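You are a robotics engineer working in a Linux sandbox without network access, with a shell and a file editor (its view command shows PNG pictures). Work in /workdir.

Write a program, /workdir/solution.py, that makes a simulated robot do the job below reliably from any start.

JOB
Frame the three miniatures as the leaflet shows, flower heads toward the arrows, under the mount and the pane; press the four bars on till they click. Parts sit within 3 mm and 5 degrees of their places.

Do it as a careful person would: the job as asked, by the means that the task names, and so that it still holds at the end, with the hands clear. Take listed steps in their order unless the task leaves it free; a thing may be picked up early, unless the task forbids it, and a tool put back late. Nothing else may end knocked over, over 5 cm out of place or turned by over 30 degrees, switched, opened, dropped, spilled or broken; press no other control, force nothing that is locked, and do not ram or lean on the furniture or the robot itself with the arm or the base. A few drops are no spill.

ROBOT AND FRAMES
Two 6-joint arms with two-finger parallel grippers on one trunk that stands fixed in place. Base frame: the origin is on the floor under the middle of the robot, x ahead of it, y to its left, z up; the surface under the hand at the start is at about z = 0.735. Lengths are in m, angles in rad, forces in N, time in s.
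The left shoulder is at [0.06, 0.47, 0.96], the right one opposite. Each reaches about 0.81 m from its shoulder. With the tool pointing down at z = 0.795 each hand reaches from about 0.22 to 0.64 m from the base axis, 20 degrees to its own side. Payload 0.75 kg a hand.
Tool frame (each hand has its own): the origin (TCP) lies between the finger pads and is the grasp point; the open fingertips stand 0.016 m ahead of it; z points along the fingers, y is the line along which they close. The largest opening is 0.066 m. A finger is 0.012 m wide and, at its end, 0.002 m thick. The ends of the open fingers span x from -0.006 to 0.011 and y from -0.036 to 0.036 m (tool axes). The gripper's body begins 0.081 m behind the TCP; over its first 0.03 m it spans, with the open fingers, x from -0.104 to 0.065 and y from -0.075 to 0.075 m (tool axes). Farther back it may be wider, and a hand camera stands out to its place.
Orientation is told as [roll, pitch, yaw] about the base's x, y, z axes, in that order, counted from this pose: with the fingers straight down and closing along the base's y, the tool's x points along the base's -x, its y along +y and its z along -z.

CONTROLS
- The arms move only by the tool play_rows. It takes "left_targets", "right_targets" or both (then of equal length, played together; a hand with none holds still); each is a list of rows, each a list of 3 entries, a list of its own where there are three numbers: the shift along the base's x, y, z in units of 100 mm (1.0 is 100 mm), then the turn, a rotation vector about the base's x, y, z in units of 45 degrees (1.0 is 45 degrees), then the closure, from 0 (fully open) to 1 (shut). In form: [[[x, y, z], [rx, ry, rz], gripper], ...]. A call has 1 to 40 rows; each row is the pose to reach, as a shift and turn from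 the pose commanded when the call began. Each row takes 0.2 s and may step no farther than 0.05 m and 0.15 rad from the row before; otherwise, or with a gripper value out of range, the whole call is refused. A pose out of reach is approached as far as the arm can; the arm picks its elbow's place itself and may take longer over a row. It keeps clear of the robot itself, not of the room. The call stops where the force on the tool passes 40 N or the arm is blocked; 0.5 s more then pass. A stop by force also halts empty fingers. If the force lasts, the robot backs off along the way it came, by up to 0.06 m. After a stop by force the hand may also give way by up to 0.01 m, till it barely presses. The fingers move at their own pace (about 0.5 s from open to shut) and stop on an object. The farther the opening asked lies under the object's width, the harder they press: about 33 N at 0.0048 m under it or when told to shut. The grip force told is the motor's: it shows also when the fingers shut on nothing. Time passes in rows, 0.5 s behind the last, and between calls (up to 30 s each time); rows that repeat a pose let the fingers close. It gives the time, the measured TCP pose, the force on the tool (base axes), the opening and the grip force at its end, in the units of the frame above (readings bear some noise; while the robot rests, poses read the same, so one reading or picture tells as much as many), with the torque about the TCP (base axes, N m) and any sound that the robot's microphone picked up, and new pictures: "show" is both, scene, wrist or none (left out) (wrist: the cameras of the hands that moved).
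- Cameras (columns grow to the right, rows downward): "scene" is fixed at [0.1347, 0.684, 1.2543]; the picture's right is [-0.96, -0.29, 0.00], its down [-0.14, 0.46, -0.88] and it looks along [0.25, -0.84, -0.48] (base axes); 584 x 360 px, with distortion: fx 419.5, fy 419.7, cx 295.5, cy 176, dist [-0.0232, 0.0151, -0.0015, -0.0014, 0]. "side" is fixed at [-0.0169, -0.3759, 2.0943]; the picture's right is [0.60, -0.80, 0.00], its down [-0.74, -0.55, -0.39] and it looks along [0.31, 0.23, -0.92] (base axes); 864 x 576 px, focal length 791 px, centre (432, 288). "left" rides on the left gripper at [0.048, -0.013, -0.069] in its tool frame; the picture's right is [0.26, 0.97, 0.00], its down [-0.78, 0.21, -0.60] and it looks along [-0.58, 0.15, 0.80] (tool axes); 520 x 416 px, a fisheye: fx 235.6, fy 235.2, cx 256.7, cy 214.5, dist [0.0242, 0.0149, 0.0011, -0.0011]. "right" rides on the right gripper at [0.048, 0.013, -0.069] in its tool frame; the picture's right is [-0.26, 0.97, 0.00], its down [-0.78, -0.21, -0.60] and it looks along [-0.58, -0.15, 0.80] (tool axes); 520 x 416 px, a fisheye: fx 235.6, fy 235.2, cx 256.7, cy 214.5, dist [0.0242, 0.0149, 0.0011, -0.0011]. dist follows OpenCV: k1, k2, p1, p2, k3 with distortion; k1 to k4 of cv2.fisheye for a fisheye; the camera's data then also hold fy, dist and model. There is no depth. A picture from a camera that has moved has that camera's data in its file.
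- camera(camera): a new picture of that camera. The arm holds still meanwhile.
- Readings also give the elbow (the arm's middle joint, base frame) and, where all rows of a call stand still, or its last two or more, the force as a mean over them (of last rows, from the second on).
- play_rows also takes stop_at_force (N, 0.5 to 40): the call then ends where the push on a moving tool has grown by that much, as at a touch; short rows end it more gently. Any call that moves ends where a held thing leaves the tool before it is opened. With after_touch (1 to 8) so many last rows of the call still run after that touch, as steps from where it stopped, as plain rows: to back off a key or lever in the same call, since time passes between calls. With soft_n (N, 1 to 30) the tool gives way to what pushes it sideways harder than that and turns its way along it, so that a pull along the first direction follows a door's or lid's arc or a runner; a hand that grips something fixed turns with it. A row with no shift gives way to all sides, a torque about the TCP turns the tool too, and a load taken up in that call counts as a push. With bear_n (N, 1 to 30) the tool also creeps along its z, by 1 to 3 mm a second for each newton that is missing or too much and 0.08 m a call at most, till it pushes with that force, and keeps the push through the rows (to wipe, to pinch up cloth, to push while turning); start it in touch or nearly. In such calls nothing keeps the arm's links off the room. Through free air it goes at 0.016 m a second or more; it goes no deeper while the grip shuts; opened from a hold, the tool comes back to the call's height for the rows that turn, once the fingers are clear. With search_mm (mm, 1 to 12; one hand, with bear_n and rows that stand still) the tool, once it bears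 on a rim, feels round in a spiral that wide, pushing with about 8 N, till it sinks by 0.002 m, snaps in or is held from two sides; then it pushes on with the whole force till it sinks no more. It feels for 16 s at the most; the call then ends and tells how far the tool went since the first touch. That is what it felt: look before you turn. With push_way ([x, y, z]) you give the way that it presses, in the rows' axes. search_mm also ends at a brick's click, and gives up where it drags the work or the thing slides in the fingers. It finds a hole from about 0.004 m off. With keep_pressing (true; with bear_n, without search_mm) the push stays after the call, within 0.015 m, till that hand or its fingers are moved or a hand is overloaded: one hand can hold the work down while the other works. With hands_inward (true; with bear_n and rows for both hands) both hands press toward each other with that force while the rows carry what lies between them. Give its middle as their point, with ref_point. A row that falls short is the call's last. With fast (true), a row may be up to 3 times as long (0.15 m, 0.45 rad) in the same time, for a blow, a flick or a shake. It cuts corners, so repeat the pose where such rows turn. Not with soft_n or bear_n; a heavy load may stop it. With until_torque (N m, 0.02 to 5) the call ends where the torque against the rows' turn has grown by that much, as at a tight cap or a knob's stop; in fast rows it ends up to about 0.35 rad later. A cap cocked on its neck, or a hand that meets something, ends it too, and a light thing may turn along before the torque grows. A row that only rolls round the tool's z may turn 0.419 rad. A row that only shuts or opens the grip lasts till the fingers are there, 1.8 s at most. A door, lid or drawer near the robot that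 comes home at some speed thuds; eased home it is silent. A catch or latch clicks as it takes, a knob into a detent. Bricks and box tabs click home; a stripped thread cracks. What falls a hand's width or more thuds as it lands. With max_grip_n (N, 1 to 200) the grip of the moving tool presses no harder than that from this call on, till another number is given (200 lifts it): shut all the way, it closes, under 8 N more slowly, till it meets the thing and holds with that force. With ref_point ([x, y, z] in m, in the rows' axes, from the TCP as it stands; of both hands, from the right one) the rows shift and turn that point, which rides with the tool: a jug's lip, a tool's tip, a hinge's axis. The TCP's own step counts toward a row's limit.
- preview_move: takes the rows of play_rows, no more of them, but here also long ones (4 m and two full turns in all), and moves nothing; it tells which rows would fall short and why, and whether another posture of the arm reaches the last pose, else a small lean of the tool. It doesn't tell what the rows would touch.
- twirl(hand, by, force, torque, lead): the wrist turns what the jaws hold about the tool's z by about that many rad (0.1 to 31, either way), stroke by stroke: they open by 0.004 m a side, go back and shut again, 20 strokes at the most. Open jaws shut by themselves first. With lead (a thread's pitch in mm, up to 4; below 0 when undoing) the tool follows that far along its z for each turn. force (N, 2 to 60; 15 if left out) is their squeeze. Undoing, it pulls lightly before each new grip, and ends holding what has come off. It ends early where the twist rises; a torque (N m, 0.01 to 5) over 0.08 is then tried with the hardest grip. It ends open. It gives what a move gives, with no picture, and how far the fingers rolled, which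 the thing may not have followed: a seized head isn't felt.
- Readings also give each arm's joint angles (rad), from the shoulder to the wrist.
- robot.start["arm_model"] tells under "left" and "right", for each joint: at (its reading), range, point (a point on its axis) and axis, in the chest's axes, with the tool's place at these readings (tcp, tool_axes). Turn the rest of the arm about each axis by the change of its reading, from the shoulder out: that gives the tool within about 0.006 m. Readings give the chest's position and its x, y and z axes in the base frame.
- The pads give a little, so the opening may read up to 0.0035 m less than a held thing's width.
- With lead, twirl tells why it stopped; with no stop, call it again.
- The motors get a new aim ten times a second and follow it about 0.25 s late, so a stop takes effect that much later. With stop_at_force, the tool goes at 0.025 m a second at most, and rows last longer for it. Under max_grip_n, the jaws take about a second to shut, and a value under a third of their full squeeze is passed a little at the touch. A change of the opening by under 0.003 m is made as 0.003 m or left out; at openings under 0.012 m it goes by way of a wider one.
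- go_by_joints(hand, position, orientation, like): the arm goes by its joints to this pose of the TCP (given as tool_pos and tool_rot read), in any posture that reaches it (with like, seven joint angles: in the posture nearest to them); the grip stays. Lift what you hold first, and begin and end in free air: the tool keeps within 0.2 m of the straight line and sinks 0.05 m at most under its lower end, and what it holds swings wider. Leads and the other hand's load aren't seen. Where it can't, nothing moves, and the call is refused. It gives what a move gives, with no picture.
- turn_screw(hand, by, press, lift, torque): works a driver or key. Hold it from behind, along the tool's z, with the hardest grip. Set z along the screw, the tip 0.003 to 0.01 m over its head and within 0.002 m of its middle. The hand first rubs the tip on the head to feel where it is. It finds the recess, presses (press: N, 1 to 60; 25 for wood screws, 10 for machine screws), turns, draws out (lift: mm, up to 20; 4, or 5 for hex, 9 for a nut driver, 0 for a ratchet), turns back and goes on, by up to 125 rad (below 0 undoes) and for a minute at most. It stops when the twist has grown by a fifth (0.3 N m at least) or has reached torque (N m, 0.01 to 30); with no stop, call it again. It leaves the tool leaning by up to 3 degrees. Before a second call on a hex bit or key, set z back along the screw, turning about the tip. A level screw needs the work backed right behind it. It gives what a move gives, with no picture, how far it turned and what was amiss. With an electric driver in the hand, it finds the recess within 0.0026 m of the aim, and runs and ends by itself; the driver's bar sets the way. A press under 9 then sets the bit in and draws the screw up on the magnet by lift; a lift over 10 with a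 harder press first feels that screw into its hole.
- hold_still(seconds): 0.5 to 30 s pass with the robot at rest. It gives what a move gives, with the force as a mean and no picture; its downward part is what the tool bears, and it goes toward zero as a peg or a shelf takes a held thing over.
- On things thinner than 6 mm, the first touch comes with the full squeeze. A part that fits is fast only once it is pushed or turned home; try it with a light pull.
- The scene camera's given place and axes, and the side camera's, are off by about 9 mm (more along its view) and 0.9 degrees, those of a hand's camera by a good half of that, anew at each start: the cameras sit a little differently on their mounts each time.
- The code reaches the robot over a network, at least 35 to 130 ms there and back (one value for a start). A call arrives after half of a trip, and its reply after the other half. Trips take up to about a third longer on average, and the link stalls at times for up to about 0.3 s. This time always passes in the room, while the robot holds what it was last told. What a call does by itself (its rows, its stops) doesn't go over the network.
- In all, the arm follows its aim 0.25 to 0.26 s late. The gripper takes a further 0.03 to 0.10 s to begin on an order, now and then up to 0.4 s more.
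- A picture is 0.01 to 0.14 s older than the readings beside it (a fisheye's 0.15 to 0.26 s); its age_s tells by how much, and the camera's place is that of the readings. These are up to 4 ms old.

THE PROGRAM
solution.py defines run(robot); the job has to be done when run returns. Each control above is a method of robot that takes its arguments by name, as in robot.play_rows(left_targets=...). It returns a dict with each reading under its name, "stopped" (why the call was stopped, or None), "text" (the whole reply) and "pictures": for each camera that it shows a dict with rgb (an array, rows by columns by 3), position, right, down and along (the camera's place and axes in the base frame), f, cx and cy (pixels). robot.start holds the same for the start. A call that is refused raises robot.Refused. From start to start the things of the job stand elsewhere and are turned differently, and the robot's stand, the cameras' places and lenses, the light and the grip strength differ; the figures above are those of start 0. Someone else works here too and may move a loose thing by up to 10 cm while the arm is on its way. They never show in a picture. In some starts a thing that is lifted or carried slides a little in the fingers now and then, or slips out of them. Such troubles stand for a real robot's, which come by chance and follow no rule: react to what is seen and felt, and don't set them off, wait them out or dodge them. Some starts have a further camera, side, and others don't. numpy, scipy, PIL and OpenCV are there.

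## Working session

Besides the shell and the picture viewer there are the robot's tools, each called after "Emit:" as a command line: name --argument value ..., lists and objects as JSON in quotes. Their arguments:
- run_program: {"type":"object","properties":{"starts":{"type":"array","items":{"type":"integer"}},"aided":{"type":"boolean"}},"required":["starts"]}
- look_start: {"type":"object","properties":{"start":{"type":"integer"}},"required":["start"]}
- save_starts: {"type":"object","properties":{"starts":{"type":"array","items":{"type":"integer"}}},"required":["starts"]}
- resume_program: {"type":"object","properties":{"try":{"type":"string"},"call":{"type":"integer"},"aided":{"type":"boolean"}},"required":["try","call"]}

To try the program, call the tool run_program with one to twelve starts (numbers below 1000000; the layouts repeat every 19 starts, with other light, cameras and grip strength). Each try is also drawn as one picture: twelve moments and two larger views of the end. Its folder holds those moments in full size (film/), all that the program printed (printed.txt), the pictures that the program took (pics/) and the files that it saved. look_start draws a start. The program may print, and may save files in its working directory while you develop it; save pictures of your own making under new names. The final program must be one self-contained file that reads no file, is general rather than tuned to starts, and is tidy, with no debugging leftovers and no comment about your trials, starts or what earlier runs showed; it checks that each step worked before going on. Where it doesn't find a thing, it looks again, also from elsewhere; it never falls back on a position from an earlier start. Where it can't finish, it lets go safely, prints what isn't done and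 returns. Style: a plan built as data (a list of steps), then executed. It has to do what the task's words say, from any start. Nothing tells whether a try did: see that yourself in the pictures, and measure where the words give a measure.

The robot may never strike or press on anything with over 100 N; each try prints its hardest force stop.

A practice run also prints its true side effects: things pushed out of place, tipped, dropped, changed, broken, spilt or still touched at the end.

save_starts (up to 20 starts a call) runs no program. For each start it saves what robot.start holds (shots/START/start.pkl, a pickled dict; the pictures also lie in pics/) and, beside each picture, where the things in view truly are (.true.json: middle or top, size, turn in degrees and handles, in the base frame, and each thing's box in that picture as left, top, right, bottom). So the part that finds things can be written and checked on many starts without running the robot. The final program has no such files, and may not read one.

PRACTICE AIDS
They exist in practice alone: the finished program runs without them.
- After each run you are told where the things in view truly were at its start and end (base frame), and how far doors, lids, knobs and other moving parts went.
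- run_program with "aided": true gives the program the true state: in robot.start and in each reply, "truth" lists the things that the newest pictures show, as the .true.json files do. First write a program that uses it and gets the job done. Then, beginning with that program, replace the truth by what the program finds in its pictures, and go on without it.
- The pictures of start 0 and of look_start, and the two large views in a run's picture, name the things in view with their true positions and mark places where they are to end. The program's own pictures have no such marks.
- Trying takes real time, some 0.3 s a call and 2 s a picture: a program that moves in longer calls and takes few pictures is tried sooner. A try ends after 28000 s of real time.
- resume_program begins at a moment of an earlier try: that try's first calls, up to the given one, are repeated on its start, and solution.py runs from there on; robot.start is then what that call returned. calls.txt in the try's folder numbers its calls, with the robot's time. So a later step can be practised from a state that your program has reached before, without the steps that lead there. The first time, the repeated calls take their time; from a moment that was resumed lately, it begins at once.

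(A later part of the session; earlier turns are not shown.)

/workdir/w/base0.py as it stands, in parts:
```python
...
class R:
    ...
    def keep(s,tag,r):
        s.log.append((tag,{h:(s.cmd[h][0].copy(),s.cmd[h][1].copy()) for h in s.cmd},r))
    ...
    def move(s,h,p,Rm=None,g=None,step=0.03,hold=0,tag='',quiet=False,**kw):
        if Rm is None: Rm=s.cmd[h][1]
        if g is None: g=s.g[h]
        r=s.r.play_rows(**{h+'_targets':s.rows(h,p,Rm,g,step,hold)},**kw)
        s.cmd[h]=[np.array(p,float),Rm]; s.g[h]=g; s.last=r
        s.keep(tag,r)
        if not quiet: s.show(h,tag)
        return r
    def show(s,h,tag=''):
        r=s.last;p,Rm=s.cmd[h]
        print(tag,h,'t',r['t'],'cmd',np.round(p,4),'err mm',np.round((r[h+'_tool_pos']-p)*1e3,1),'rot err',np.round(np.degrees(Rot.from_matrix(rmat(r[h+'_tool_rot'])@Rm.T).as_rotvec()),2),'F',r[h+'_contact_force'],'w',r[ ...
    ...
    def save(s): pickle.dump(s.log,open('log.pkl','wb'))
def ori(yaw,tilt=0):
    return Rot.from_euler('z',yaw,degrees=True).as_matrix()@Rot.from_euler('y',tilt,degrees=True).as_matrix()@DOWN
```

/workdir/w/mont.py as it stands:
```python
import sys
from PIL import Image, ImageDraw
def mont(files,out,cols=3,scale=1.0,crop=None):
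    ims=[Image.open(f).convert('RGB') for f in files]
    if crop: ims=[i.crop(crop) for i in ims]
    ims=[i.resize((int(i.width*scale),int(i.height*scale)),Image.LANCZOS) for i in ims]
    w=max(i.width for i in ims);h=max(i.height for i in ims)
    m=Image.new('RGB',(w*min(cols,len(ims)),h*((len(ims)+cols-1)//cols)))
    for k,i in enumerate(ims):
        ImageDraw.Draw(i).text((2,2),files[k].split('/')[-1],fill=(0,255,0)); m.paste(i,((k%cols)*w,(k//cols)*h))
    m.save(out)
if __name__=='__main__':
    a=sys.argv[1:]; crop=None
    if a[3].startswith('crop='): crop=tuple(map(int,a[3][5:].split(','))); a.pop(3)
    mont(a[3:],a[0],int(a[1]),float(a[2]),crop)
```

View /workdir/w/a.png

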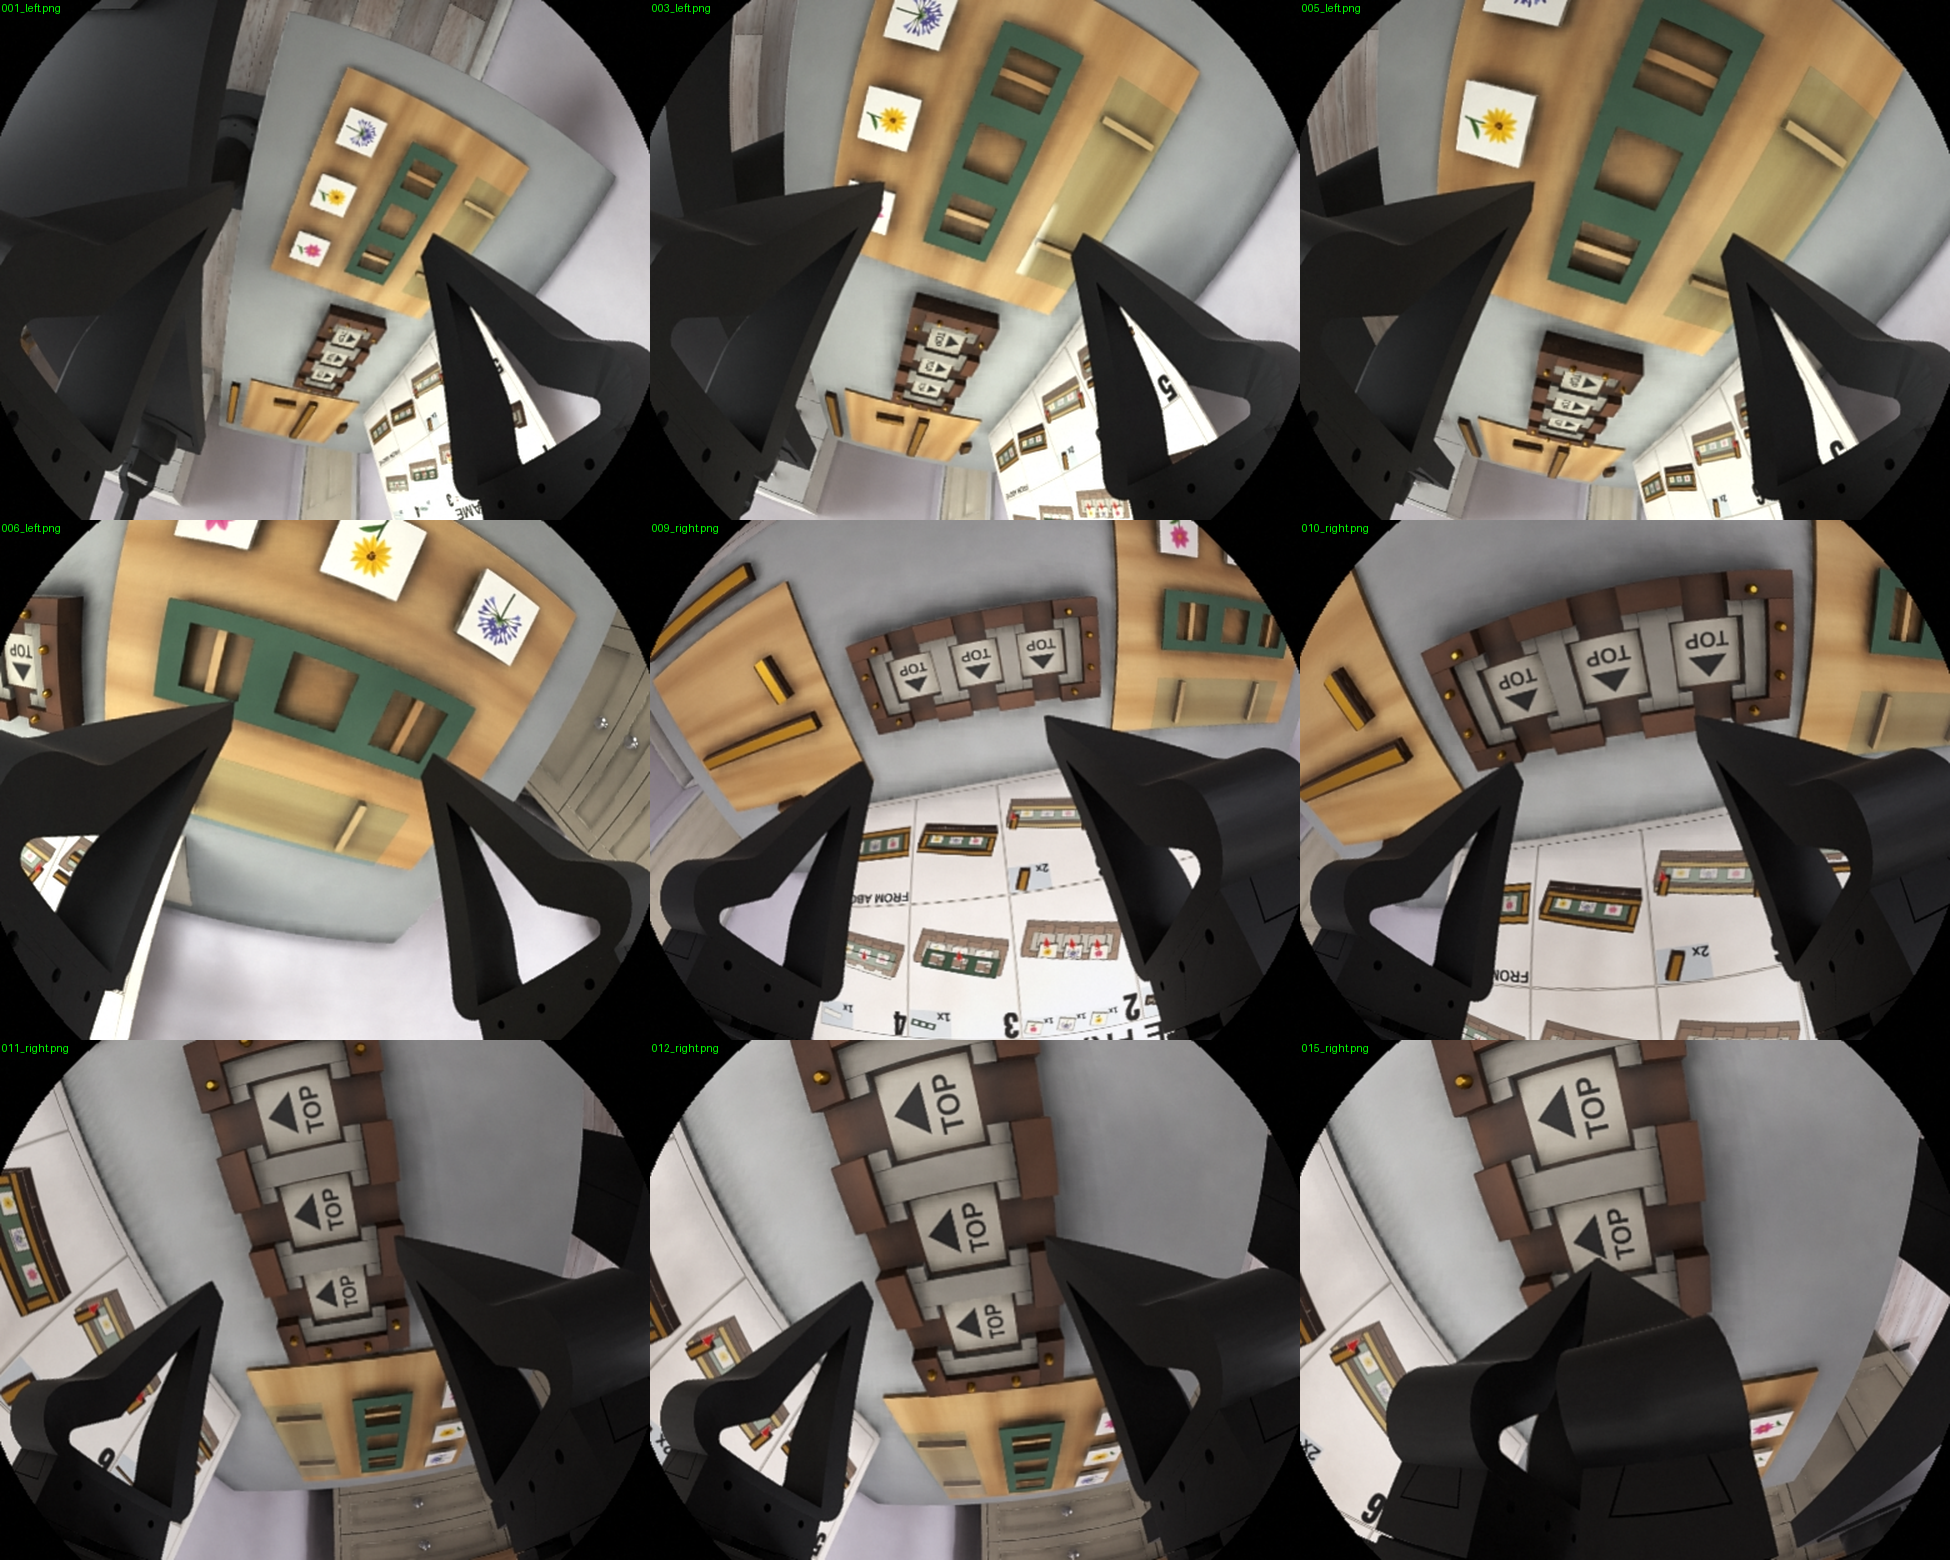

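View /workdir/w/b.png

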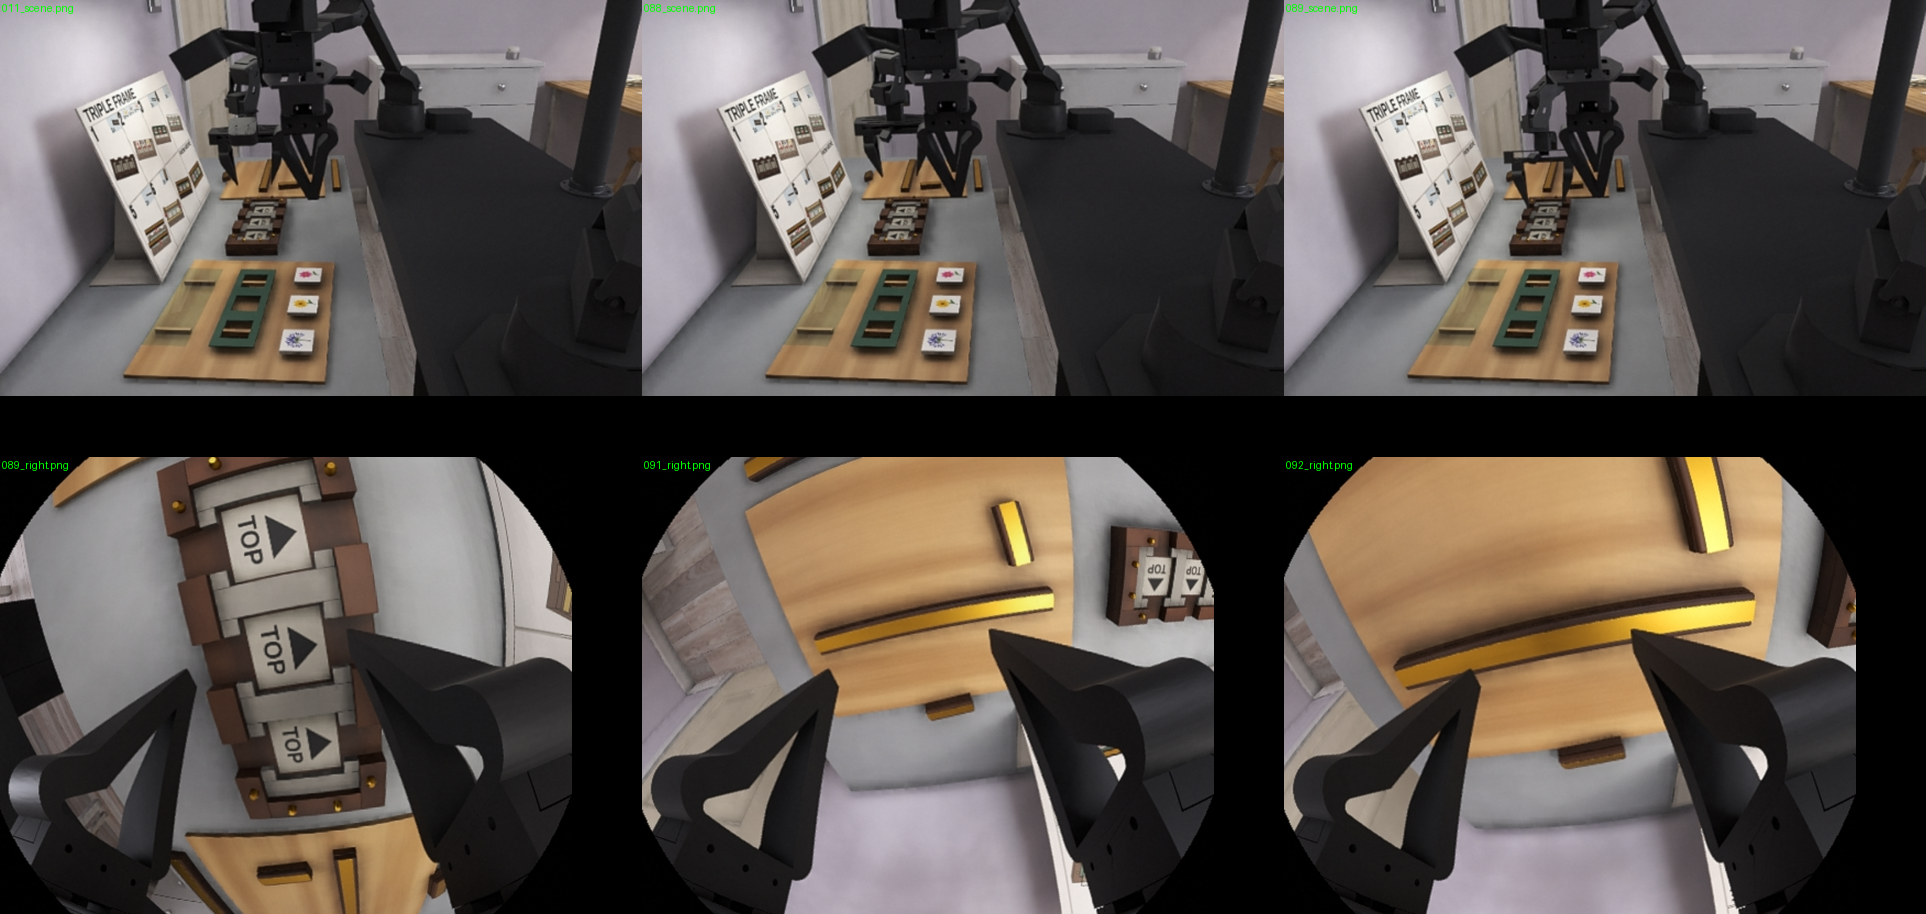

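```bash
cd /workdir; cat > w/kin.py <<'EOF'
import numpy as np
from scipy.spatial.transform import Rotation as Rot
DOWN=np.diag([-1.,1.,-1.])
def rmat(rpy): return Rot.from_euler('xyz',rpy).as_matrix()@DOWN
def rv(w): return Rot.from_rotvec(w).as_matrix()
def lg(R): return Rot.from_matrix(R).as_rotvec()
J6=[0,1,3,4,5,6]
class Kin:
    def __init__(s,start,h):
        m=start['arm_model'][h]; c=np.array([0,0,0.96])
        s.q0=np.array(m['at'])[J6]; s.P=np.array(m['point'])[J6]+c; s.A=np.array(m['axis'])[J6]; s.A/=np.linalg.norm(s.A,axis=1)[:,None]
        s.tcp=np.array(m['tcp'])+c; u,_,v=np.linalg.svd(np.array(m['tool_axes']).T); s.R=u@v
        s.lim=np.array(m['range'])[J6]
    def fk(s,q,jac=False):
        R=np.eye(3);t=np.zeros(3);P=[];A=[]
        for p,a,d in zip(s.P,s.A,q-s.q0):
            P.append(R@p+t);A.append(R@a)
            r=rv(a*d); t=R@(p-r@p)+t; R=R@r
        x=R@s.tcp+t
        if jac:
            A=np.array(A);return x,R@s.R,np.vstack([np.cross(A,x-np.array(P)).T,A.T])
        return x,R@s.R
    def ik(s,x,R,q):
        q=np.array(q,float)
        for _ in range(30):
            p,Q,J=s.fk(q,True); e=np.r_[x-p,lg(R@Q.T)]
            if np.abs(e).max()<1e-7: break
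            d=np.linalg.solve(J.T@J+1e-7*np.eye(6),J.T@e); q+=d*min(1,0.4/np.abs(d).max())
        return q
EOF
cat > w/an1.py <<'EOF'
import sys,pickle; sys.path.insert(0,'w')
from kin import *
np.set_printoptions(suppress=True,linewidth=200,precision=1)
L=pickle.load(open(sys.argv[1]+'/log.pkl','rb')); st=L[0][2]
K={h:Kin(st,h) for h in('left','right')}
h='right'
for tag,cmd,r in L:
    if 't' not in r: continue
    q=np.array(r[h+'_joint angles'])[J6]; k=K[h]
    p,Rm,J=k.fk(q,True)
    qr=k.ik(np.array(r[h+'_tool_pos']),rmat(r[h+'_tool_rot']),q)
    qc=k.ik(*cmd[h],q)
    tau=J.T@np.r_[r[h+'_contact_force'],r[h+'_wrist_torque']]
    print('%-6s'%tag,'fkerr',(p-r[h+'_tool_pos'])*1e3,'q',(qr-[0.847,0.64,1.38,0,1.16,-0.72])*1e3,'cmd-q',(qc-qr)*1e3,'tau',np.round(tau,2).tolist())
EOF
python3 w/an1.py runs/002_start5 | tail -n +7
```

```text
f      fkerr [0.2 0.1 0.5] q [  12.3  -36.  -336.3   -5.5  338.4 1578.9] cmd-q [  3.2  18.8 -31.7   6.1   8.9   2.7] tau [-0.3, 2.21, 5.37, -0.02, 3.65, -0.05]
f      fkerr [ 0.1  0.3 -0.4] q [ -11.7   94.1 -252.7   -3.6  110.2 1557.5] cmd-q [ -1.1  21.6 -15.5   4.3   4.3  -4.3] tau [0.15, -2.87, -2.58, 0.11, -0.74, 0.02]
f      fkerr [-0.   0.1  0.5] q [ -18.2  111.3 -254.4   17.1  118.1  -24.1] cmd-q [  5.6   4.5 -13.9 -17.6  -3.4   7. ] tau [0.6, 2.05, 5.03, 0.09, 3.28, 0.01]
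f      fkerr [-0.3  0.  -0.3] q [  -9.   144.6 -193.2   18.    12.8  -20.9] cmd-q [  7.6   6.4   0.3 -18.5  -8.7  15.1] tau [-0.11, -2.77, -2.65, -0.11, -0.84, -0.02]
f      fkerr [ 0.1  0.  -0. ] q [  -6.5  145.5 -185.1   18.     3.7  -18.6] cmd-q [  5.1   5.5  -7.9 -18.6   0.4  12.7] tau [-0.18, -2.62, -2.66, 0.02, -0.9, -0.0]
f      fkerr [ 0.5 -0.6 -0.1] q [  -5.2  147.7 -185.7   13.8    9.4  -17.5] cmd-q [  3.7   3.3  -7.3 -14.4  -5.3  11.7] tau [-0.45, 0.63, 3.18, -0.13, 2.19, -0.02]
f      fkerr [-0.  -0.2 -0. ] q [  -4.4  147.9 -185.8   13.8    9.3  -16.7] cmd-q [  2.9   3.1  -7.2 -14.4  -5.2  10.9] tau [-0.39, 0.02, 1.56, -0.09, 1.2, 0.01]
step   fkerr [ 0.1 -0.1  0.1] q [  -4.5  147.3 -184.2   14.    11.2  -16.8] cmd-q [  1.6   6.1 -13.3 -14.6  -4.8   9.6] tau [-0.14, 1.22, 3.86, -0.05, 2.54, -0.01]
step   fkerr [ 0.   0.4 -0.3] q [  -6.   148.1 -185.3   14.8   12.2  -18.6] cmd-q [  1.7   7.7 -16.9 -15.3  -3.6  10. ] tau [0.37, 1.66, 4.84, 0.03, 3.22, 0.02]
step   fkerr [-0.1  0.  -0.3] q [  -9.2  148.2 -185.7   16.2   10.9  -22.4] cmd-q [  3.5  10.  -21.2 -16.8  -0.1  12.4] tau [0.47, 1.83, 5.24, 0.03, 3.46, -0.03]
step   fkerr [-0.1  0.  -0.4] q [ -11.2  148.1 -185.8   16.2   11.2  -24.4] cmd-q [  4.2  12.5 -25.7 -16.7   1.8  13. ] tau [0.46, 1.97, 5.28, 0.06, 3.43, -0.0]
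step   fkerr [-0.1 -0.5 -0.1] q [ -12.3  152.6 -192.6   15.3   12.9  -24.1] cmd-q [  3.8  10.5 -23.6 -15.9   2.5  11.3] tau [0.44, 2.04, 5.52, 0.03, 3.55, -0.01]
step   fkerr [ 0.1 -0.1  0.3] q [ -12.4  153.2 -194.1   15.3   13.8  -24.2] cmd-q [  2.6  12.3 -26.8 -15.9   3.8  10. ] tau [0.15, 1.8, 5.11, -0.06, 3.31, -0.01]
step   fkerr [-0.1 -0.2  0.3] q [ -12.6  153.9 -195.6   15.3   14.5  -24.4] cmd-q [  4.1   9.1 -20.6 -15.9   0.8  11.5] tau [0.64, 1.22, 4.6, 0.11, 3.16, -0.0]
step   fkerr [ 0.2  0.  -0.2] q [ -12.6  153.9 -195.6   15.3   14.5  -24.4] cmd-q [  5.5   6.7 -15.9 -15.9  -1.4  12.9] tau [0.31, -1.14, -0.31, 0.06, 0.34, 0.01]
step   fkerr [ 0.2  0.  -0.1] q [ -12.8  153.6 -194.5   16.1   13.   -24.9] cmd-q [  7.1   4.6 -12.3 -16.6  -2.2  14.9] tau [-0.27, -1.8, -2.11, -0.15, -0.84, -0.03]
step   fkerr [-0.1 -0.6 -0.5] q [ -12.4  153.4 -191.7   16.1   11.8  -25.6] cmd-q [  8.1   2.4 -10.5 -16.7  -3.2  16.9] tau [-0.62, -2.19, -3.12, -0.29, -1.49, -0.03]
step   fkerr [ 0.1 -0.5 -0.3] q [ -12.2  153.  -190.1   16.1   10.7  -25.4] cmd-q [  9.4   0.4  -7.4 -16.7  -4.3  18.2] tau [-0.05, -2.2, -2.83, -0.07, -1.23, -0.04]
step   fkerr [ 0.4 -0.  -0.1] q [ -10.   153.8 -190.9   14.7   12.1  -23.6] cmd-q [  8.5  -2.8  -2.  -15.3  -8.   17.7] tau [-0.39, -2.16, -2.84, -0.24, -1.25, -0.09]
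step   fkerr [-0.9  0.1 -0.7] q [  -8.6  153.5 -180.4   16.5    6.1  -25. ] cmd-q [  8.6  -4.8  -8.  -17.   -4.1  20.6] tau [0.05, -1.65, -3.5, -0.04, -2.05, -0.03]
step   fkerr [-0.4  0.4 -0.5] q [  -8.1  153.8 -180.3   15.8    6.4  -24.2] cmd-q [  9.4  -7.5  -3.5 -16.3  -6.7  21.2] tau [0.08, -1.67, -3.4, -0.06, -1.9, -0.05]
step   fkerr [-0.3  0.1 -0.3] q [  -6.5  153.1 -173.5   15.8    0.3  -22.7] cmd-q [  9.3  -9.2  -5.8 -16.4  -2.7  21.2] tau [0.3, -1.74, -3.71, 0.08, -2.15, -0.05]
step   fkerr [-0.1 -0.1 -0.4] q [  -6.   153.  -171.4   15.9   -1.8  -20.2] cmd-q [ 10.2 -11.4  -3.4 -16.5  -2.8  20.1] tau [-0.65, -1.33, -3.56, -0.28, -2.17, -0.04]
step   fkerr [ 0.5 -0.5 -0.5] q [  -5.3  153.5 -170.8   17.5   -1.5  -20.2] cmd-q [  8.1  -9.5  -8.5 -18.1  -1.   18.7] tau [0.51, -0.73, -1.25, 0.08, -0.67, -0.07]
step   fkerr [ 0.5 -0.5 -0.5] q [  -5.3  153.5 -170.8   17.5   -1.5  -20.2] cmd-q [  6.7  -7.2 -13.  -18.1   1.2  17.2] tau [-0.12, 0.03, -0.46, -0.11, -0.37, -0.06]
step   fkerr [ 0.4 -0.5 -0.5] q [  -5.4  153.7 -171.3   17.5   -1.2  -20.4] cmd-q [  5.4  -5.1 -17.1 -18.1   3.2  16. ] tau [0.22, 1.04, 1.42, -0.0, 0.62, -0.02]
step   fkerr [-0.1 -0.6 -0.6] q [  -6.   153.5 -171.2   17.5   -1.1  -20.9] cmd-q [  4.5  -2.5 -21.7 -18.1   5.2  15.1] tau [0.21, 1.44, 3.16, 0.02, 1.82, 0.01]
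step   fkerr [-0.3 -0.5 -0.8] q [  -6.4  153.4 -171.7   17.5   -0.4  -21.3] cmd-q [  6.2   0.3 -26.4 -18.1   7.1  16.7] tau [-0.12, 2.49, 3.93, -0.1, 2.01, 0.04]
step   fkerr [-0.  -0.1 -0.4] q [  -6.4  153.2 -174.    17.5    2.   -21.3] cmd-q [  7.4   3.2 -29.3 -18.    7.1  17.9] tau [-0.3, 2.6, 4.92, -0.2, 2.78, -0.03]
step   fkerr [-0.  -0.  -0.3] q [  -6.2  153.8 -179.6   16.6    4.9  -20.7] cmd-q [  8.5   5.3 -29.  -17.1   6.8  18.6] tau [-0.14, 2.03, 5.02, -0.15, 3.1, -0.06]
step   fkerr [ 0.1 -0.2 -0. ] q [  -5.8  153.9 -187.8   16.4   10.2  -20.1] cmd-q [  9.3   8.  -26.1 -16.9   4.   19.2] tau [-0.47, 2.48, 5.25, -0.26, 3.12, -0.06]
step   fkerr [-0.  -0.1  0.2] q [  -4.   154.2 -192.8   16.2   12.   -18.2] cmd-q [  8.7  10.4 -26.4 -16.8   4.7  18.6] tau [0.13, 2.12, 5.38, -0.06, 3.38, -0.09]
step   fkerr [0.1 0.1 0.5] q [  -2.2  155.2 -197.6   16.2   15.8  -16.3] cmd-q [  8.2  12.2 -26.9 -16.8   3.5  17.9] tau [0.01, 1.74, 5.22, -0.11, 3.45, -0.01]
step   fkerr [ 0.1 -0.1  0.5] q [  -1.9  155.7 -198.7   16.2   16.3  -16.1] cmd-q [  6.7   8.9 -20.5 -16.8   0.4  16.5] tau [0.15, 0.17, 1.92, 0.02, 1.55, 0.0]
step   fkerr [0.3 0.2 0.8] q [  -1.9  155.9 -198.6   16.2   16.1  -16.1] cmd-q [  5.5   6.  -15.3 -16.8  -1.9  15.2] tau [0.25, -0.94, -0.18, 0.05, 0.38, -0.03]
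step   fkerr [-0.  -0.2 -0.4] q [  -1.9  155.5 -197.6   16.2   15.4  -16.1] cmd-q [  4.2   3.6 -11.  -16.8  -3.8  14. ] tau [0.45, -2.21, -2.73, 0.12, -1.17, -0.02]
step   fkerr [ 0.1 -0.1 -0.2] q [  -1.9  155.3 -196.5   16.2   14.5  -16.1] cmd-q [  2.9   1.1  -6.9 -16.8  -5.4  12.8] tau [0.11, -0.96, -0.58, -0.0, 0.02, -0.02]
step   fkerr [-0.1  0.1 -0.5] q [  -4.5  154.  -188.    16.3    7.5  -17.8] cmd-q [  4.3  -0.3 -10.1 -16.8  -0.8  13.2] tau [0.54, -2.22, -3.21, 0.15, -1.53, -0.01]
step   fkerr [-0.3  0.1 -0.3] q [  -4.8  155.1 -183.5   16.6    7.5  -18.2] cmd-q [  3.3  -4.1  -9.5 -17.2  -3.4  12.4] tau [0.37, -1.65, -3.44, 0.17, -1.99, 0.04]
step   fkerr [-0.1  0.4 -0.1] q [  -4.9  155.1 -181.7   16.6    5.7  -18.4] cmd-q [  2.2  -6.8  -6.1 -17.2  -4.   11.3] tau [-0.13, -1.9, -3.68, -0.03, -2.1, 0.01]
step   fkerr [ 0.   0.2 -0.1] q [  -6.2  155.5 -175.5   16.     1.3  -19.4] cmd-q [  2.2  -9.8  -7.1 -16.5  -2.1  11.1] tau [0.15, -1.83, -3.8, 0.04, -2.19, -0.02]
step   fkerr [-0.1 -0.5 -0.5] q [  -8.8  155.7 -171.5   16.8   -0.9  -22.4] cmd-q [  3.6 -12.7  -6.1 -17.4  -2.4  12.9] tau [0.63, -1.68, -3.65, 0.25, -2.11, 0.05]
step   fkerr [ 0.2 -0.3 -0.7] q [ -10.2  154.5 -166.5   15.3   -3.1  -23.3] cmd-q [  3.7 -14.1  -6.  -15.9  -2.6  12.4] tau [-0.45, -1.84, -4.18, -0.16, -2.54, -0.02]
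step   fkerr [0.5 0.1 0.4] q [ -10.7  155.  -167.4   16.9   -1.3  -24.4] cmd-q [  5.5 -11.9 -10.2 -17.5  -1.9  14.8] tau [0.66, -0.04, -1.29, 0.22, -1.0, 0.0]
step   fkerr [0.4 0.1 0.4] q [ -10.9  155.2 -167.8   16.9   -1.1  -24.6] cmd-q [  6.9  -9.5 -14.8 -17.5   0.3  16.2] tau [-0.12, 0.75, 0.86, -0.07, 0.31, -0.0]
step   fkerr [0.5 0.3 0.5] q [ -10.9  154.5 -168.    16.9   -0.3  -24.6] cmd-q [  8.2  -6.2 -19.8 -17.5   1.9  17.5] tau [-0.64, 2.3, 4.21, -0.32, 2.31, -0.06]
step   fkerr [-0.3  0.4  0.3] q [  -8.2  154.9 -174.7   16.7    1.8  -22.7] cmd-q [  6.7  -3.9 -18.2 -17.3   2.3  16.9] tau [-0.03, 2.0, 4.49, -0.15, 2.69, -0.06]
step   fkerr [0.1 0.7 0.6] q [  -8.   153.9 -173.4   16.8    2.9  -23.6] cmd-q [  6.5  -4.4 -20.2 -17.3   3.4  17.7] tau [0.09, 2.86, 4.83, -0.06, 2.58, -0.04]
step   fkerr [-0.2  0.4  0.4] q [  -8.   153.6 -173.6   16.8    3.4  -23.5] cmd-q [  6.5  -5.6 -20.7 -17.3   5.1  17.7] tau [0.2, 2.22, 4.28, -0.03, 2.43, -0.04]
step   fkerr [-0.4  0.3  0.3] q [  -8.3  154.9 -177.5   16.9    8.9  -22.8] cmd-q [  6.9  -8.5 -17.4 -17.5   1.9  17. ] tau [-0.33, 2.27, 3.83, -0.16, 2.03, -0.01]
step   fkerr [-0.2  0.4  0.6] q [  -8.2  155.2 -179.2   17.    13.   -22.7] cmd-q [  6.8 -10.3 -16.5 -17.6  -0.   16.9] tau [-0.05, 2.5, 3.99, -0.1, 2.06, -0.03]
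step   fkerr [0.1 0.4 0.5] q [  -7.7  154.3 -179.6   17.    14.3  -22.1] cmd-q [  6.2 -10.9 -16.7 -17.6   0.8  16.3] tau [0.02, 2.12, 2.85, -0.06, 1.3, -0.04]
step   fkerr [0.1 0.3 0.3] q [  -7.7  155.5 -182.6   17.1   19.   -22.1] cmd-q [  6.3 -13.6 -14.5 -17.7  -1.6  16.3] tau [0.16, 3.06, 4.2, -0.0, 1.98, 0.01]
step   fkerr [-0.1  0.5  0.6] q [  -7.6  154.3 -181.4   16.3   16.9  -21.7] cmd-q [  6.1 -10.9 -15.  -16.8  -1.7  15.8] tau [-0.11, 2.54, 3.63, -0.08, 1.77, 0.02]
step   fkerr [-0.3  0.3  0.2] q [  -7.8  154.1 -182.5   17.    17.4  -22.2] cmd-q [  6.4  -9.2 -13.1 -17.6  -4.5  16.4] tau [0.08, 2.09, 3.31, -0.07, 1.82, -0.04]
step   fkerr [-0.2  0.4  0.1] q [  -7.9  154.9 -184.5   17.    18.6  -22.3] cmd-q [  6.4  -8.5 -10.4 -17.6  -7.9  16.4] tau [0.36, 0.31, 0.53, 0.09, 0.46, 0.02]
step   fkerr [-0.4  0.4  0.3] q [  -7.5  155.  -184.    15.3   13.8  -21.3] cmd-q [  6.   -7.1 -10.3 -15.8  -5.3  15.4] tau [-0.16, 0.01, -0.88, -0.1, -0.6, -0.04]
step   fkerr [-0.4  0.4  0.2] q [  -8.2  155.7 -185.3   17.5   13.7  -22.9] cmd-q [  6.7  -6.2  -8.3 -18.1  -7.4  17. ] tau [-0.27, -1.06, -1.39, -0.08, -0.56, 0.0]
step   fkerr [-0.1  0.5  0.2] q [  -8.2  153.4 -181.    18.1    6.7  -23.3] cmd-q [  6.8  -2.4 -12.  -18.6  -2.5  17.4] tau [0.52, -1.35, -1.83, 0.15, -0.74, -0.01]
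step   fkerr [-0.2  0.4  0.3] q [  -8.   153.6 -181.    17.3    5.8  -22.7] cmd-q [  6.5  -1.  -11.3 -17.8  -3.9  16.9] tau [-0.14, 0.38, 2.34, -0.09, 1.79, -0.03]
step   fkerr [-0.2  0.4  0.3] q [  -8.1  154.3 -182.4   18.     5.7  -23.2] cmd-q [  6.7  -0.2  -9.3 -18.6  -6.   17.3] tau [-0.03, -0.93, -0.22, -0.03, 0.36, -0.03]
step   fkerr [-0.3  0.3  0.5] q [  -7.6  155.7 -184.3   16.4    5.   -22. ] cmd-q [  6.2   0.   -6.7 -17.   -7.4  16.2] tau [0.15, 0.5, 1.4, -0.03, 1.11, -0.05]
step   fkerr [-0.4  0.2 -0.4] q [  -8.1  155.8 -184.2   17.8    3.2  -23.2] cmd-q [  6.7   1.5  -6.3 -18.4  -7.8  17.3] tau [-0.01, 0.2, 1.76, -0.05, 1.54, -0.05]
step   fkerr [-0.4  0.1 -0.4] q [  -8.   156.1 -184.7   17.8    3.5  -23. ] cmd-q [  6.6  -0.4  -6.4 -18.4  -5.9  17.2] tau [0.6, -1.13, 0.07, 0.17, 0.66, -0.04]
step   fkerr [-0.4  0.2 -0.3] q [  -8.1  156.  -184.1   17.9    3.   -23.2] cmd-q [  6.7  -1.8  -7.6 -18.4  -3.3  17.3] tau [0.16, -0.04, 0.74, 0.05, 0.63, 0.01]
step   fkerr [-0.5  0.2 -0.3] q [  -8.3  156.2 -184.6   17.8    3.2  -23.3] cmd-q [  6.8  -3.6  -7.7 -18.4  -1.3  17.5] tau [0.65, 0.85, 1.3, 0.19, 0.6, -0.0]
step   fkerr [-0.5  0.2 -0.2] q [  -8.3  156.4 -184.5   17.8    3.   -23.3] cmd-q [  6.8  -5.3  -8.4 -18.4   1.1  17.5] tau [-0.06, -0.79, -0.99, -0.03, -0.57, -0.01]
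       fkerr [-0.6  0.2  0.1] q [  -8.7   98.3 -256.3   17.4  171.   -20.5] cmd-q [  7.3 -36.5 -16.1 -17.9   1.8  14.6] tau [-0.36, 3.44, 2.22, -0.09, 0.13, 0.01]
       fkerr [ 0.5 -0.1  0.1] q [  -1.2   91.1 -258.9   -2.   159.8 1562.3] cmd-q [ -0.4 -29.4 -13.4   2.6  12.8   2.1] tau [-0.13, -0.14, -4.14, 0.02, -3.56, -0.0]
       fkerr [ 0.2  0.1 -0.1] q [   3.2   88.2 -276.   -17.1  193.7 3137.8] cmd-q [ -4.8 -26.9   4.4  17.6 -22.5  -2.5] tau [-0.05, 2.92, 3.21, -0.04, 1.28, -0.04]
       fkerr [ 0.2 -0.6 -0.4] q [ -87.    33.1   95.7  319.7 -334.9 2857.1] cmd-q [ -8.9 -35.3  11.4  35.3 -20.3 -36.3] tau [-0.72, 0.08, -4.24, 0.14, -2.78, -0.04]
       fkerr [-0.2 -0.   0.1] q [   1.    43.7 -309.1   -9.7  245.4 3140. ] cmd-q [ -2.7  -0.1   1.3  10.3 -20.3  -4.7] tau [-0.31, 2.26, 5.28, -0.05, 3.57, 0.02]
       fkerr [-0.2  0.2 -0.3] q [-564.7 -507.8  598.9    4.8 -108.1 1001. ] cmd-q [  3.8 -11.7  -1.5  -4.6  -7.5   4.1] tau [0.17, -0.04, -4.07, 0.05, -2.41, -0.01]
       fkerr [-0.2  0.2 -0.3] q [-582.4 -287.3  635.3    6.6 -396.2  979. ] cmd-q [  6.4  26.7 -15.9  -6.4  -0.2  11. ] tau [0.44, -2.17, -2.25, 0.09, -0.45, -0.05]
```

```bash
cd /workdir; head -20 runs/002_start5/calls.txt | cut -c1-260
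cat w/base0.py w/kin.py - > solution.py <<'EOF'
def run(robot):
    a=R(robot)
    try:
        h='right'; k=Kin(robot.start,h)
        a.move('left',[0.3,0.35,1.0],ori(0))
        a.move(h,[0.412,-0.12,0.9],ori(0),g=0.5)
        a.move(h,[0.412,-0.12,0.85],ori(90),hold=2,show='wrist')
        for i in range(4): a.move(h,a.cmd[h][0],tag='still')
        r=robot.hold_still(seconds=10); a.last=r; a.keep('hold',r); a.show(h,'hold')
        q=k.ik(*a.cmd[h],np.array(a.last[h+'_joint angles'])[J6])
        for j in range(6):
            for n,d in enumerate([1]*6+[-1]*12+[1]*6):
                q[j]+=d*(0.008 if j<3 else 0.012)
                p,Rm=k.fk(q)
                kw=dict(show='wrist') if n in(5,7,9,11,13,17,19,21,23) and j in (0,3,5) or n in (5,17) else {}
                a.move(h,p,Rm,tag='j%d'%j,hold=1 if kw else 0,quiet=True,**kw)
        for i in range(3):
            a.move(h,[0.412,-0.12,0.92],ori(90),tag='up')
            a.move(h,[0.412,-0.12,0.92],ori(90),tag='up',hold=4)
            a.move(h,[0.412,-0.12,0.85],ori(90),tag='dn')
            a.move(h,[0.412,-0.12,0.85],ori(90),tag='dn',hold=4)
    finally: a.save()
EOF
```

```text
1 3.1 s play_rows
2 3.1 s camera
3 5.3 s play_rows
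4 6.9 s play_rows
5 10.2 s play_rows
6 12.8 s play_rows
7 15.6 s play_rows
8 17.3 s play_rows
9 20.7 s play_rows
10 22.1 s play_rows
11 23.7 s play_rows
12 25.2 s play_rows
13 26.6 s play_rows
14 27.5 s play_rows
15 28.2 s play_rows
16 29.1 s play_rows
17 29.8 s play_rows
18 30.6 s play_rows
19 31.4 s play_rows
20 32.1 s play_rows
```

Emit:
run_program --starts '[5]'

```text
start 5: the program ran to its end; ended at 155 s after 164 calls; force stops 0; side effects: none; picture: runs/003_start5/film.png
truly, at the start (base frame, m): triple picture frame middle [0.412, -0.073, 0.751], turned -91.0 degrees; pink cosmos miniature middle [0.31, 0.134, 0.749], turned -94.0 degrees; purple agapanthus miniature middle [0.322, 0.293, 0.749], turned -94.0 degrees; yellow daisy miniature middle [0.316, 0.213, 0.749], turned -94.0 degrees; green window mount middle [0.401, 0.207, 0.75], turned -94.0 degrees; clear pane middle [0.491, 0.2, 0.75], turned -94.0 degrees; long frame bar middle [0.244, -0.378, 0.741], turned 89.0 degrees; long frame bar middle [0.425, -0.37, 0.747], turned -90.0 degrees; short frame bar middle [0.532, -0.37, 0.745], turned -172.0 degrees; short frame bar middle [0.364, -0.287, 0.747], turned -81.0 degrees; board for frame bars middle [0.4, -0.37, 0.738], turned -90.0 degrees; board for pictures middle [0.401, 0.207, 0.742], turned -94.0 degrees; leaflet middle [0.615, -0.081, 0.882], turned -89.0 degrees; leaflet middle [0.624, -0.315, 1.417], turned -90.0 degrees
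truly, at the end (base frame, m): triple picture frame middle [0.412, -0.073, 0.751], turned -91.0 degrees; pink cosmos miniature middle [0.31, 0.134, 0.749], turned -94.0 degrees; purple agapanthus miniature middle [0.322, 0.293, 0.749], turned -94.0 degrees; yellow daisy miniature middle [0.316, 0.213, 0.749], turned -94.0 degrees; green window mount middle [0.401, 0.207, 0.75], turned -94.0 degrees; clear pane middle [0.491, 0.2, 0.75], turned -94.0 degrees; long frame bar middle [0.244, -0.378, 0.741], turned 89.0 degrees; long frame bar middle [0.425, -0.37, 0.747], turned -90.0 degrees; short frame bar middle [0.532, -0.37, 0.745], turned -172.0 degrees; short frame bar middle [0.364, -0.287, 0.747], turned -81.0 degrees; leaflet middle [0.615, -0.081, 0.882], turned -89.0 degrees; board for frame bars middle [0.4, -0.37, 0.738], turned -90.0 degrees; board for pictures middle [0.401, 0.207, 0.742], turned -94.0 degrees
t err [-0.23  0.69  0.  ] F [9.2, -4.4, 3.9] w 0.066 0.0 
 right t 4.9 cmd [ 0.412 -0.12   0.9  ] err mm [-4.9 -3.6  1.4] rot err [-0.29  0.11  0.  ] F [-11.5, -11.3, -0.8] w 0.033 0.1 
 right t 8.3 cmd [ 0.412 -0.12   0.85 ] err mm [-0.5 -0.4  4.1] rot err [ 0.58  0.8  -0.39] F [1.5, 2.1, 4.7] w 0.033 0.1 
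still right t 9.0 cmd [ 0.412 -0.12   0.85 ] err mm [-0.6 -0.5  3.9] rot err [ 0.58  0.8  -0.39] F [2.0, 1.6, 4.8] w 0.033 0.1 
still right t 9.8 cmd [ 0.412 -0.12   0.85 ] err mm [-0.7 -0.7  3.6] rot err [ 0.46  0.8  -0.39] F [1.0, 0.9, 4.2] w 0.033 0.0 
still right t 10.6 cmd [ 0.412 -0.12   0.85 ] err mm [-1.1 -0.9  3.5] rot err [ 0.46  0.92 -0.39] F [0.6, 0.2, 4.1] w 0.033 0.0 
still right t 11.3 cmd [ 0.412 -0.12   0.85 ] err mm [-1.2 -1.   3.3] rot err [ 0.46  0.92 -0.39] F [0.8, 0.5, 3.9] w 0.033 0.0 
hold right t 21.9 cmd [ 0.412 -0.12   0.85 ] err mm [-1.6 -1.8  1. ] rot err [ 0.29  1.09 -0.39] F [-0.3, -1.2, 1.5] w 0.033 0.0 
up right t 140.1 cmd [ 0.412 -0.12   0.92 ] err mm [ -3.6  -2.3 -22.3] rot err [-1.09  2.69  0.16] F [-0.7, -2.3, -6.4] w 0.033 0.1 
up right t 141.6 cmd [ 0.412 -0.12   0.92 ] err mm [ -2.9  -1.8 -20.9] rot err [-0.98  2.69  0.16] F [-0.6, -0.9, -6.4] w 0.033 0.0 
dn right t 142.8 cmd [ 0.412 -0.12   0.85 ] err mm [-2.3 -0.5  5. ] rot err [0.8  0.69 0.13] F [3.0, 2.8, 3.9] w 0.033 0.1 
dn right t 144.3 cmd [ 0.412 -0.12   0.85 ] err mm [-2.4 -0.5  3.3] rot err [0.8  0.69 0.13] F [2.2, 1.7, 3.3] w 0.033 0.1 
up right t 145.5 cmd [ 0.412 -0.12   0.92 ] err mm [ -4.8  -4.2 -20.1] rot err [-1.09  2.69  0.16] F [-2.0, -0.5, -7.7] w 0.033 0.0 
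up right t 147.1 cmd [ 0.412 -0.12   0.92 ] err mm [ -3.6  -3.7 -17.9] rot err [-0.98  2.58  0.1 ] F [-1.4, -1.3, -6.3] w 0.033 0.0 
dn right t 148.2 cmd [ 0.412 -0.12   0.85 ] err mm [-1.6 -1.1  6.5] rot err [0.8  0.69 0.02] F [2.6, 2.3, 4.0] w 0.033 0.0 
dn right t 149.8 cmd [ 0.412 -0.12   0.85 ] err mm [-1.5 -1.2  4.9] rot err [0.8  0.69 0.02] F [1.8, 1.7, 4.4] w 0.033 0.0 
up right t 150.9 cmd [ 0.412 -0.12   0.92 ] err mm [ -5.   -4.  -20.8] rot err [-1.32  2.92  0.09] F [-0.7, -1.8, -6.3] w 0.033 0.0 
up right t 152.5 cmd [ 0.412 -0.12   0.92 ] err mm [ -4.8  -3.9 -19.7] rot err [-1.32  2.92  0.09] F [-1.4, 0.1, -7.4] w 0.033 0.0 
dn right t 153.7 cmd [ 0.412 -0.12   0.85 ] err mm [-1.9 -0.8  6.6] rot err [ 0.57  0.92 -0.1 ] F [1.8, 2.9, 4.1] w 0.033 0.0 
dn right t 155.2 cmd [ 0.412 -0.12   0.85 ] err mm [-2.3 -1.4  5.3] rot err [ 0.52  0.92 -0.1 ] F [2.0, 1.8, 5.4] w 0.033 0.0
```

```bash
cd /workdir; cat > w/an2.py <<'EOF'
import sys,pickle; sys.path.insert(0,'w')
from kin import *
import matplotlib; matplotlib.use('Agg'); import matplotlib.pyplot as plt
L=pickle.load(open(sys.argv[1]+'/log.pkl','rb')); st=L[0][2]
h='right';k=Kin(st,h); D=[]
for tag,cmd,r in L[3:]:
    if 't' not in r: continue
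    q=np.array(r[h+'_joint angles'])[J6]
    qr=k.ik(np.array(r[h+'_tool_pos']),rmat(r[h+'_tool_rot']),q); qc=k.ik(*cmd[h],q)
    D.append(np.r_[qc,qr,q])
D=np.array(D); f,ax=plt.subplots(6,1,figsize=(16,14))
for j in range(6):
    ax[j].plot((D[:,j]-D[0,j])*1e3,'.-');ax[j].plot((D[:,6+j]-D[0,j])*1e3,'.-');ax[j].plot((D[:,j]-D[:,6+j])*1e3,'.-');ax[j].grid();ax[j].set_ylim(-85,85)
plt.tight_layout();plt.savefig('w/a.png',dpi=90)
EOF
python3 w/an2.py runs/003_start5
```

```text
Traceback (most recent call last):
  File "/workdir/w/an2.py", line 3, in <module>
    import matplotlib; matplotlib.use('Agg'); import matplotlib.pyplot as plt
    ^^^^^^^^^^^^^^^^^
ModuleNotFoundError: No module named 'matplotlib'
```

```bash
cd /workdir; cat > w/plot.py <<'EOF'
import cv2,numpy as np
COL=[(200,80,0),(0,130,255),(0,160,0),(0,0,220),(160,0,160),(0,0,0)]
def plot(panels,out,W=1500,H=190,lim=None):
    ims=[]
    for ser in panels:
        im=np.full((H,W,3),255,np.uint8); a=np.concatenate([np.asarray(s,float) for s in ser]); lo,hi=lim or (np.nanmin(a),np.nanmax(a)+1e-9)
        n=max(len(s) for s in ser); Y=lambda v:int(H-8-(np.clip(v,lo,hi)-lo)/(hi-lo)*(H-16)); X=lambda i:int(45+i*(W-55)/max(1,n-1))
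        st=10**np.floor(np.log10((hi-lo)/3)); st*=1 if (hi-lo)/st<10 else 2 if (hi-lo)/st<20 else 5
        for v in np.arange(np.ceil(lo/st)*st,hi,st):
            cv2.line(im,(40,Y(v)),(W,Y(v)),(215,)*3 if abs(v)>1e-9 else (120,)*3); cv2.putText(im,'%g'%round(v,6),(0,Y(v)+4),0,0.35,(0,0,0))
        for c,s in zip(COL,ser):
            p=np.array([(X(i),Y(v)) for i,v in enumerate(s) if np.isfinite(v)]); cv2.polylines(im,[p],False,c,1,cv2.LINE_AA)
            for q in p: cv2.circle(im,tuple(map(int,q)),2,c,-1)
        ims.append(im)
    cv2.imwrite(out,np.vstack(ims))
EOF
sed -i '/matplotlib/d; /^D=np.array/,$d' w/an2.py; cat >> w/an2.py <<'EOF'
from plot import plot
D=np.array(D)
plot([[(D[:,j]-D[0,j])*1e3,(D[:,6+j]-D[0,j])*1e3,(D[:,j]-D[:,6+j])*1e3] for j in range(6)],'w/a.png',H=230,lim=(-80,80))
EOF
python3 w/an2.py runs/003_start5
```

```text
(no output)
```

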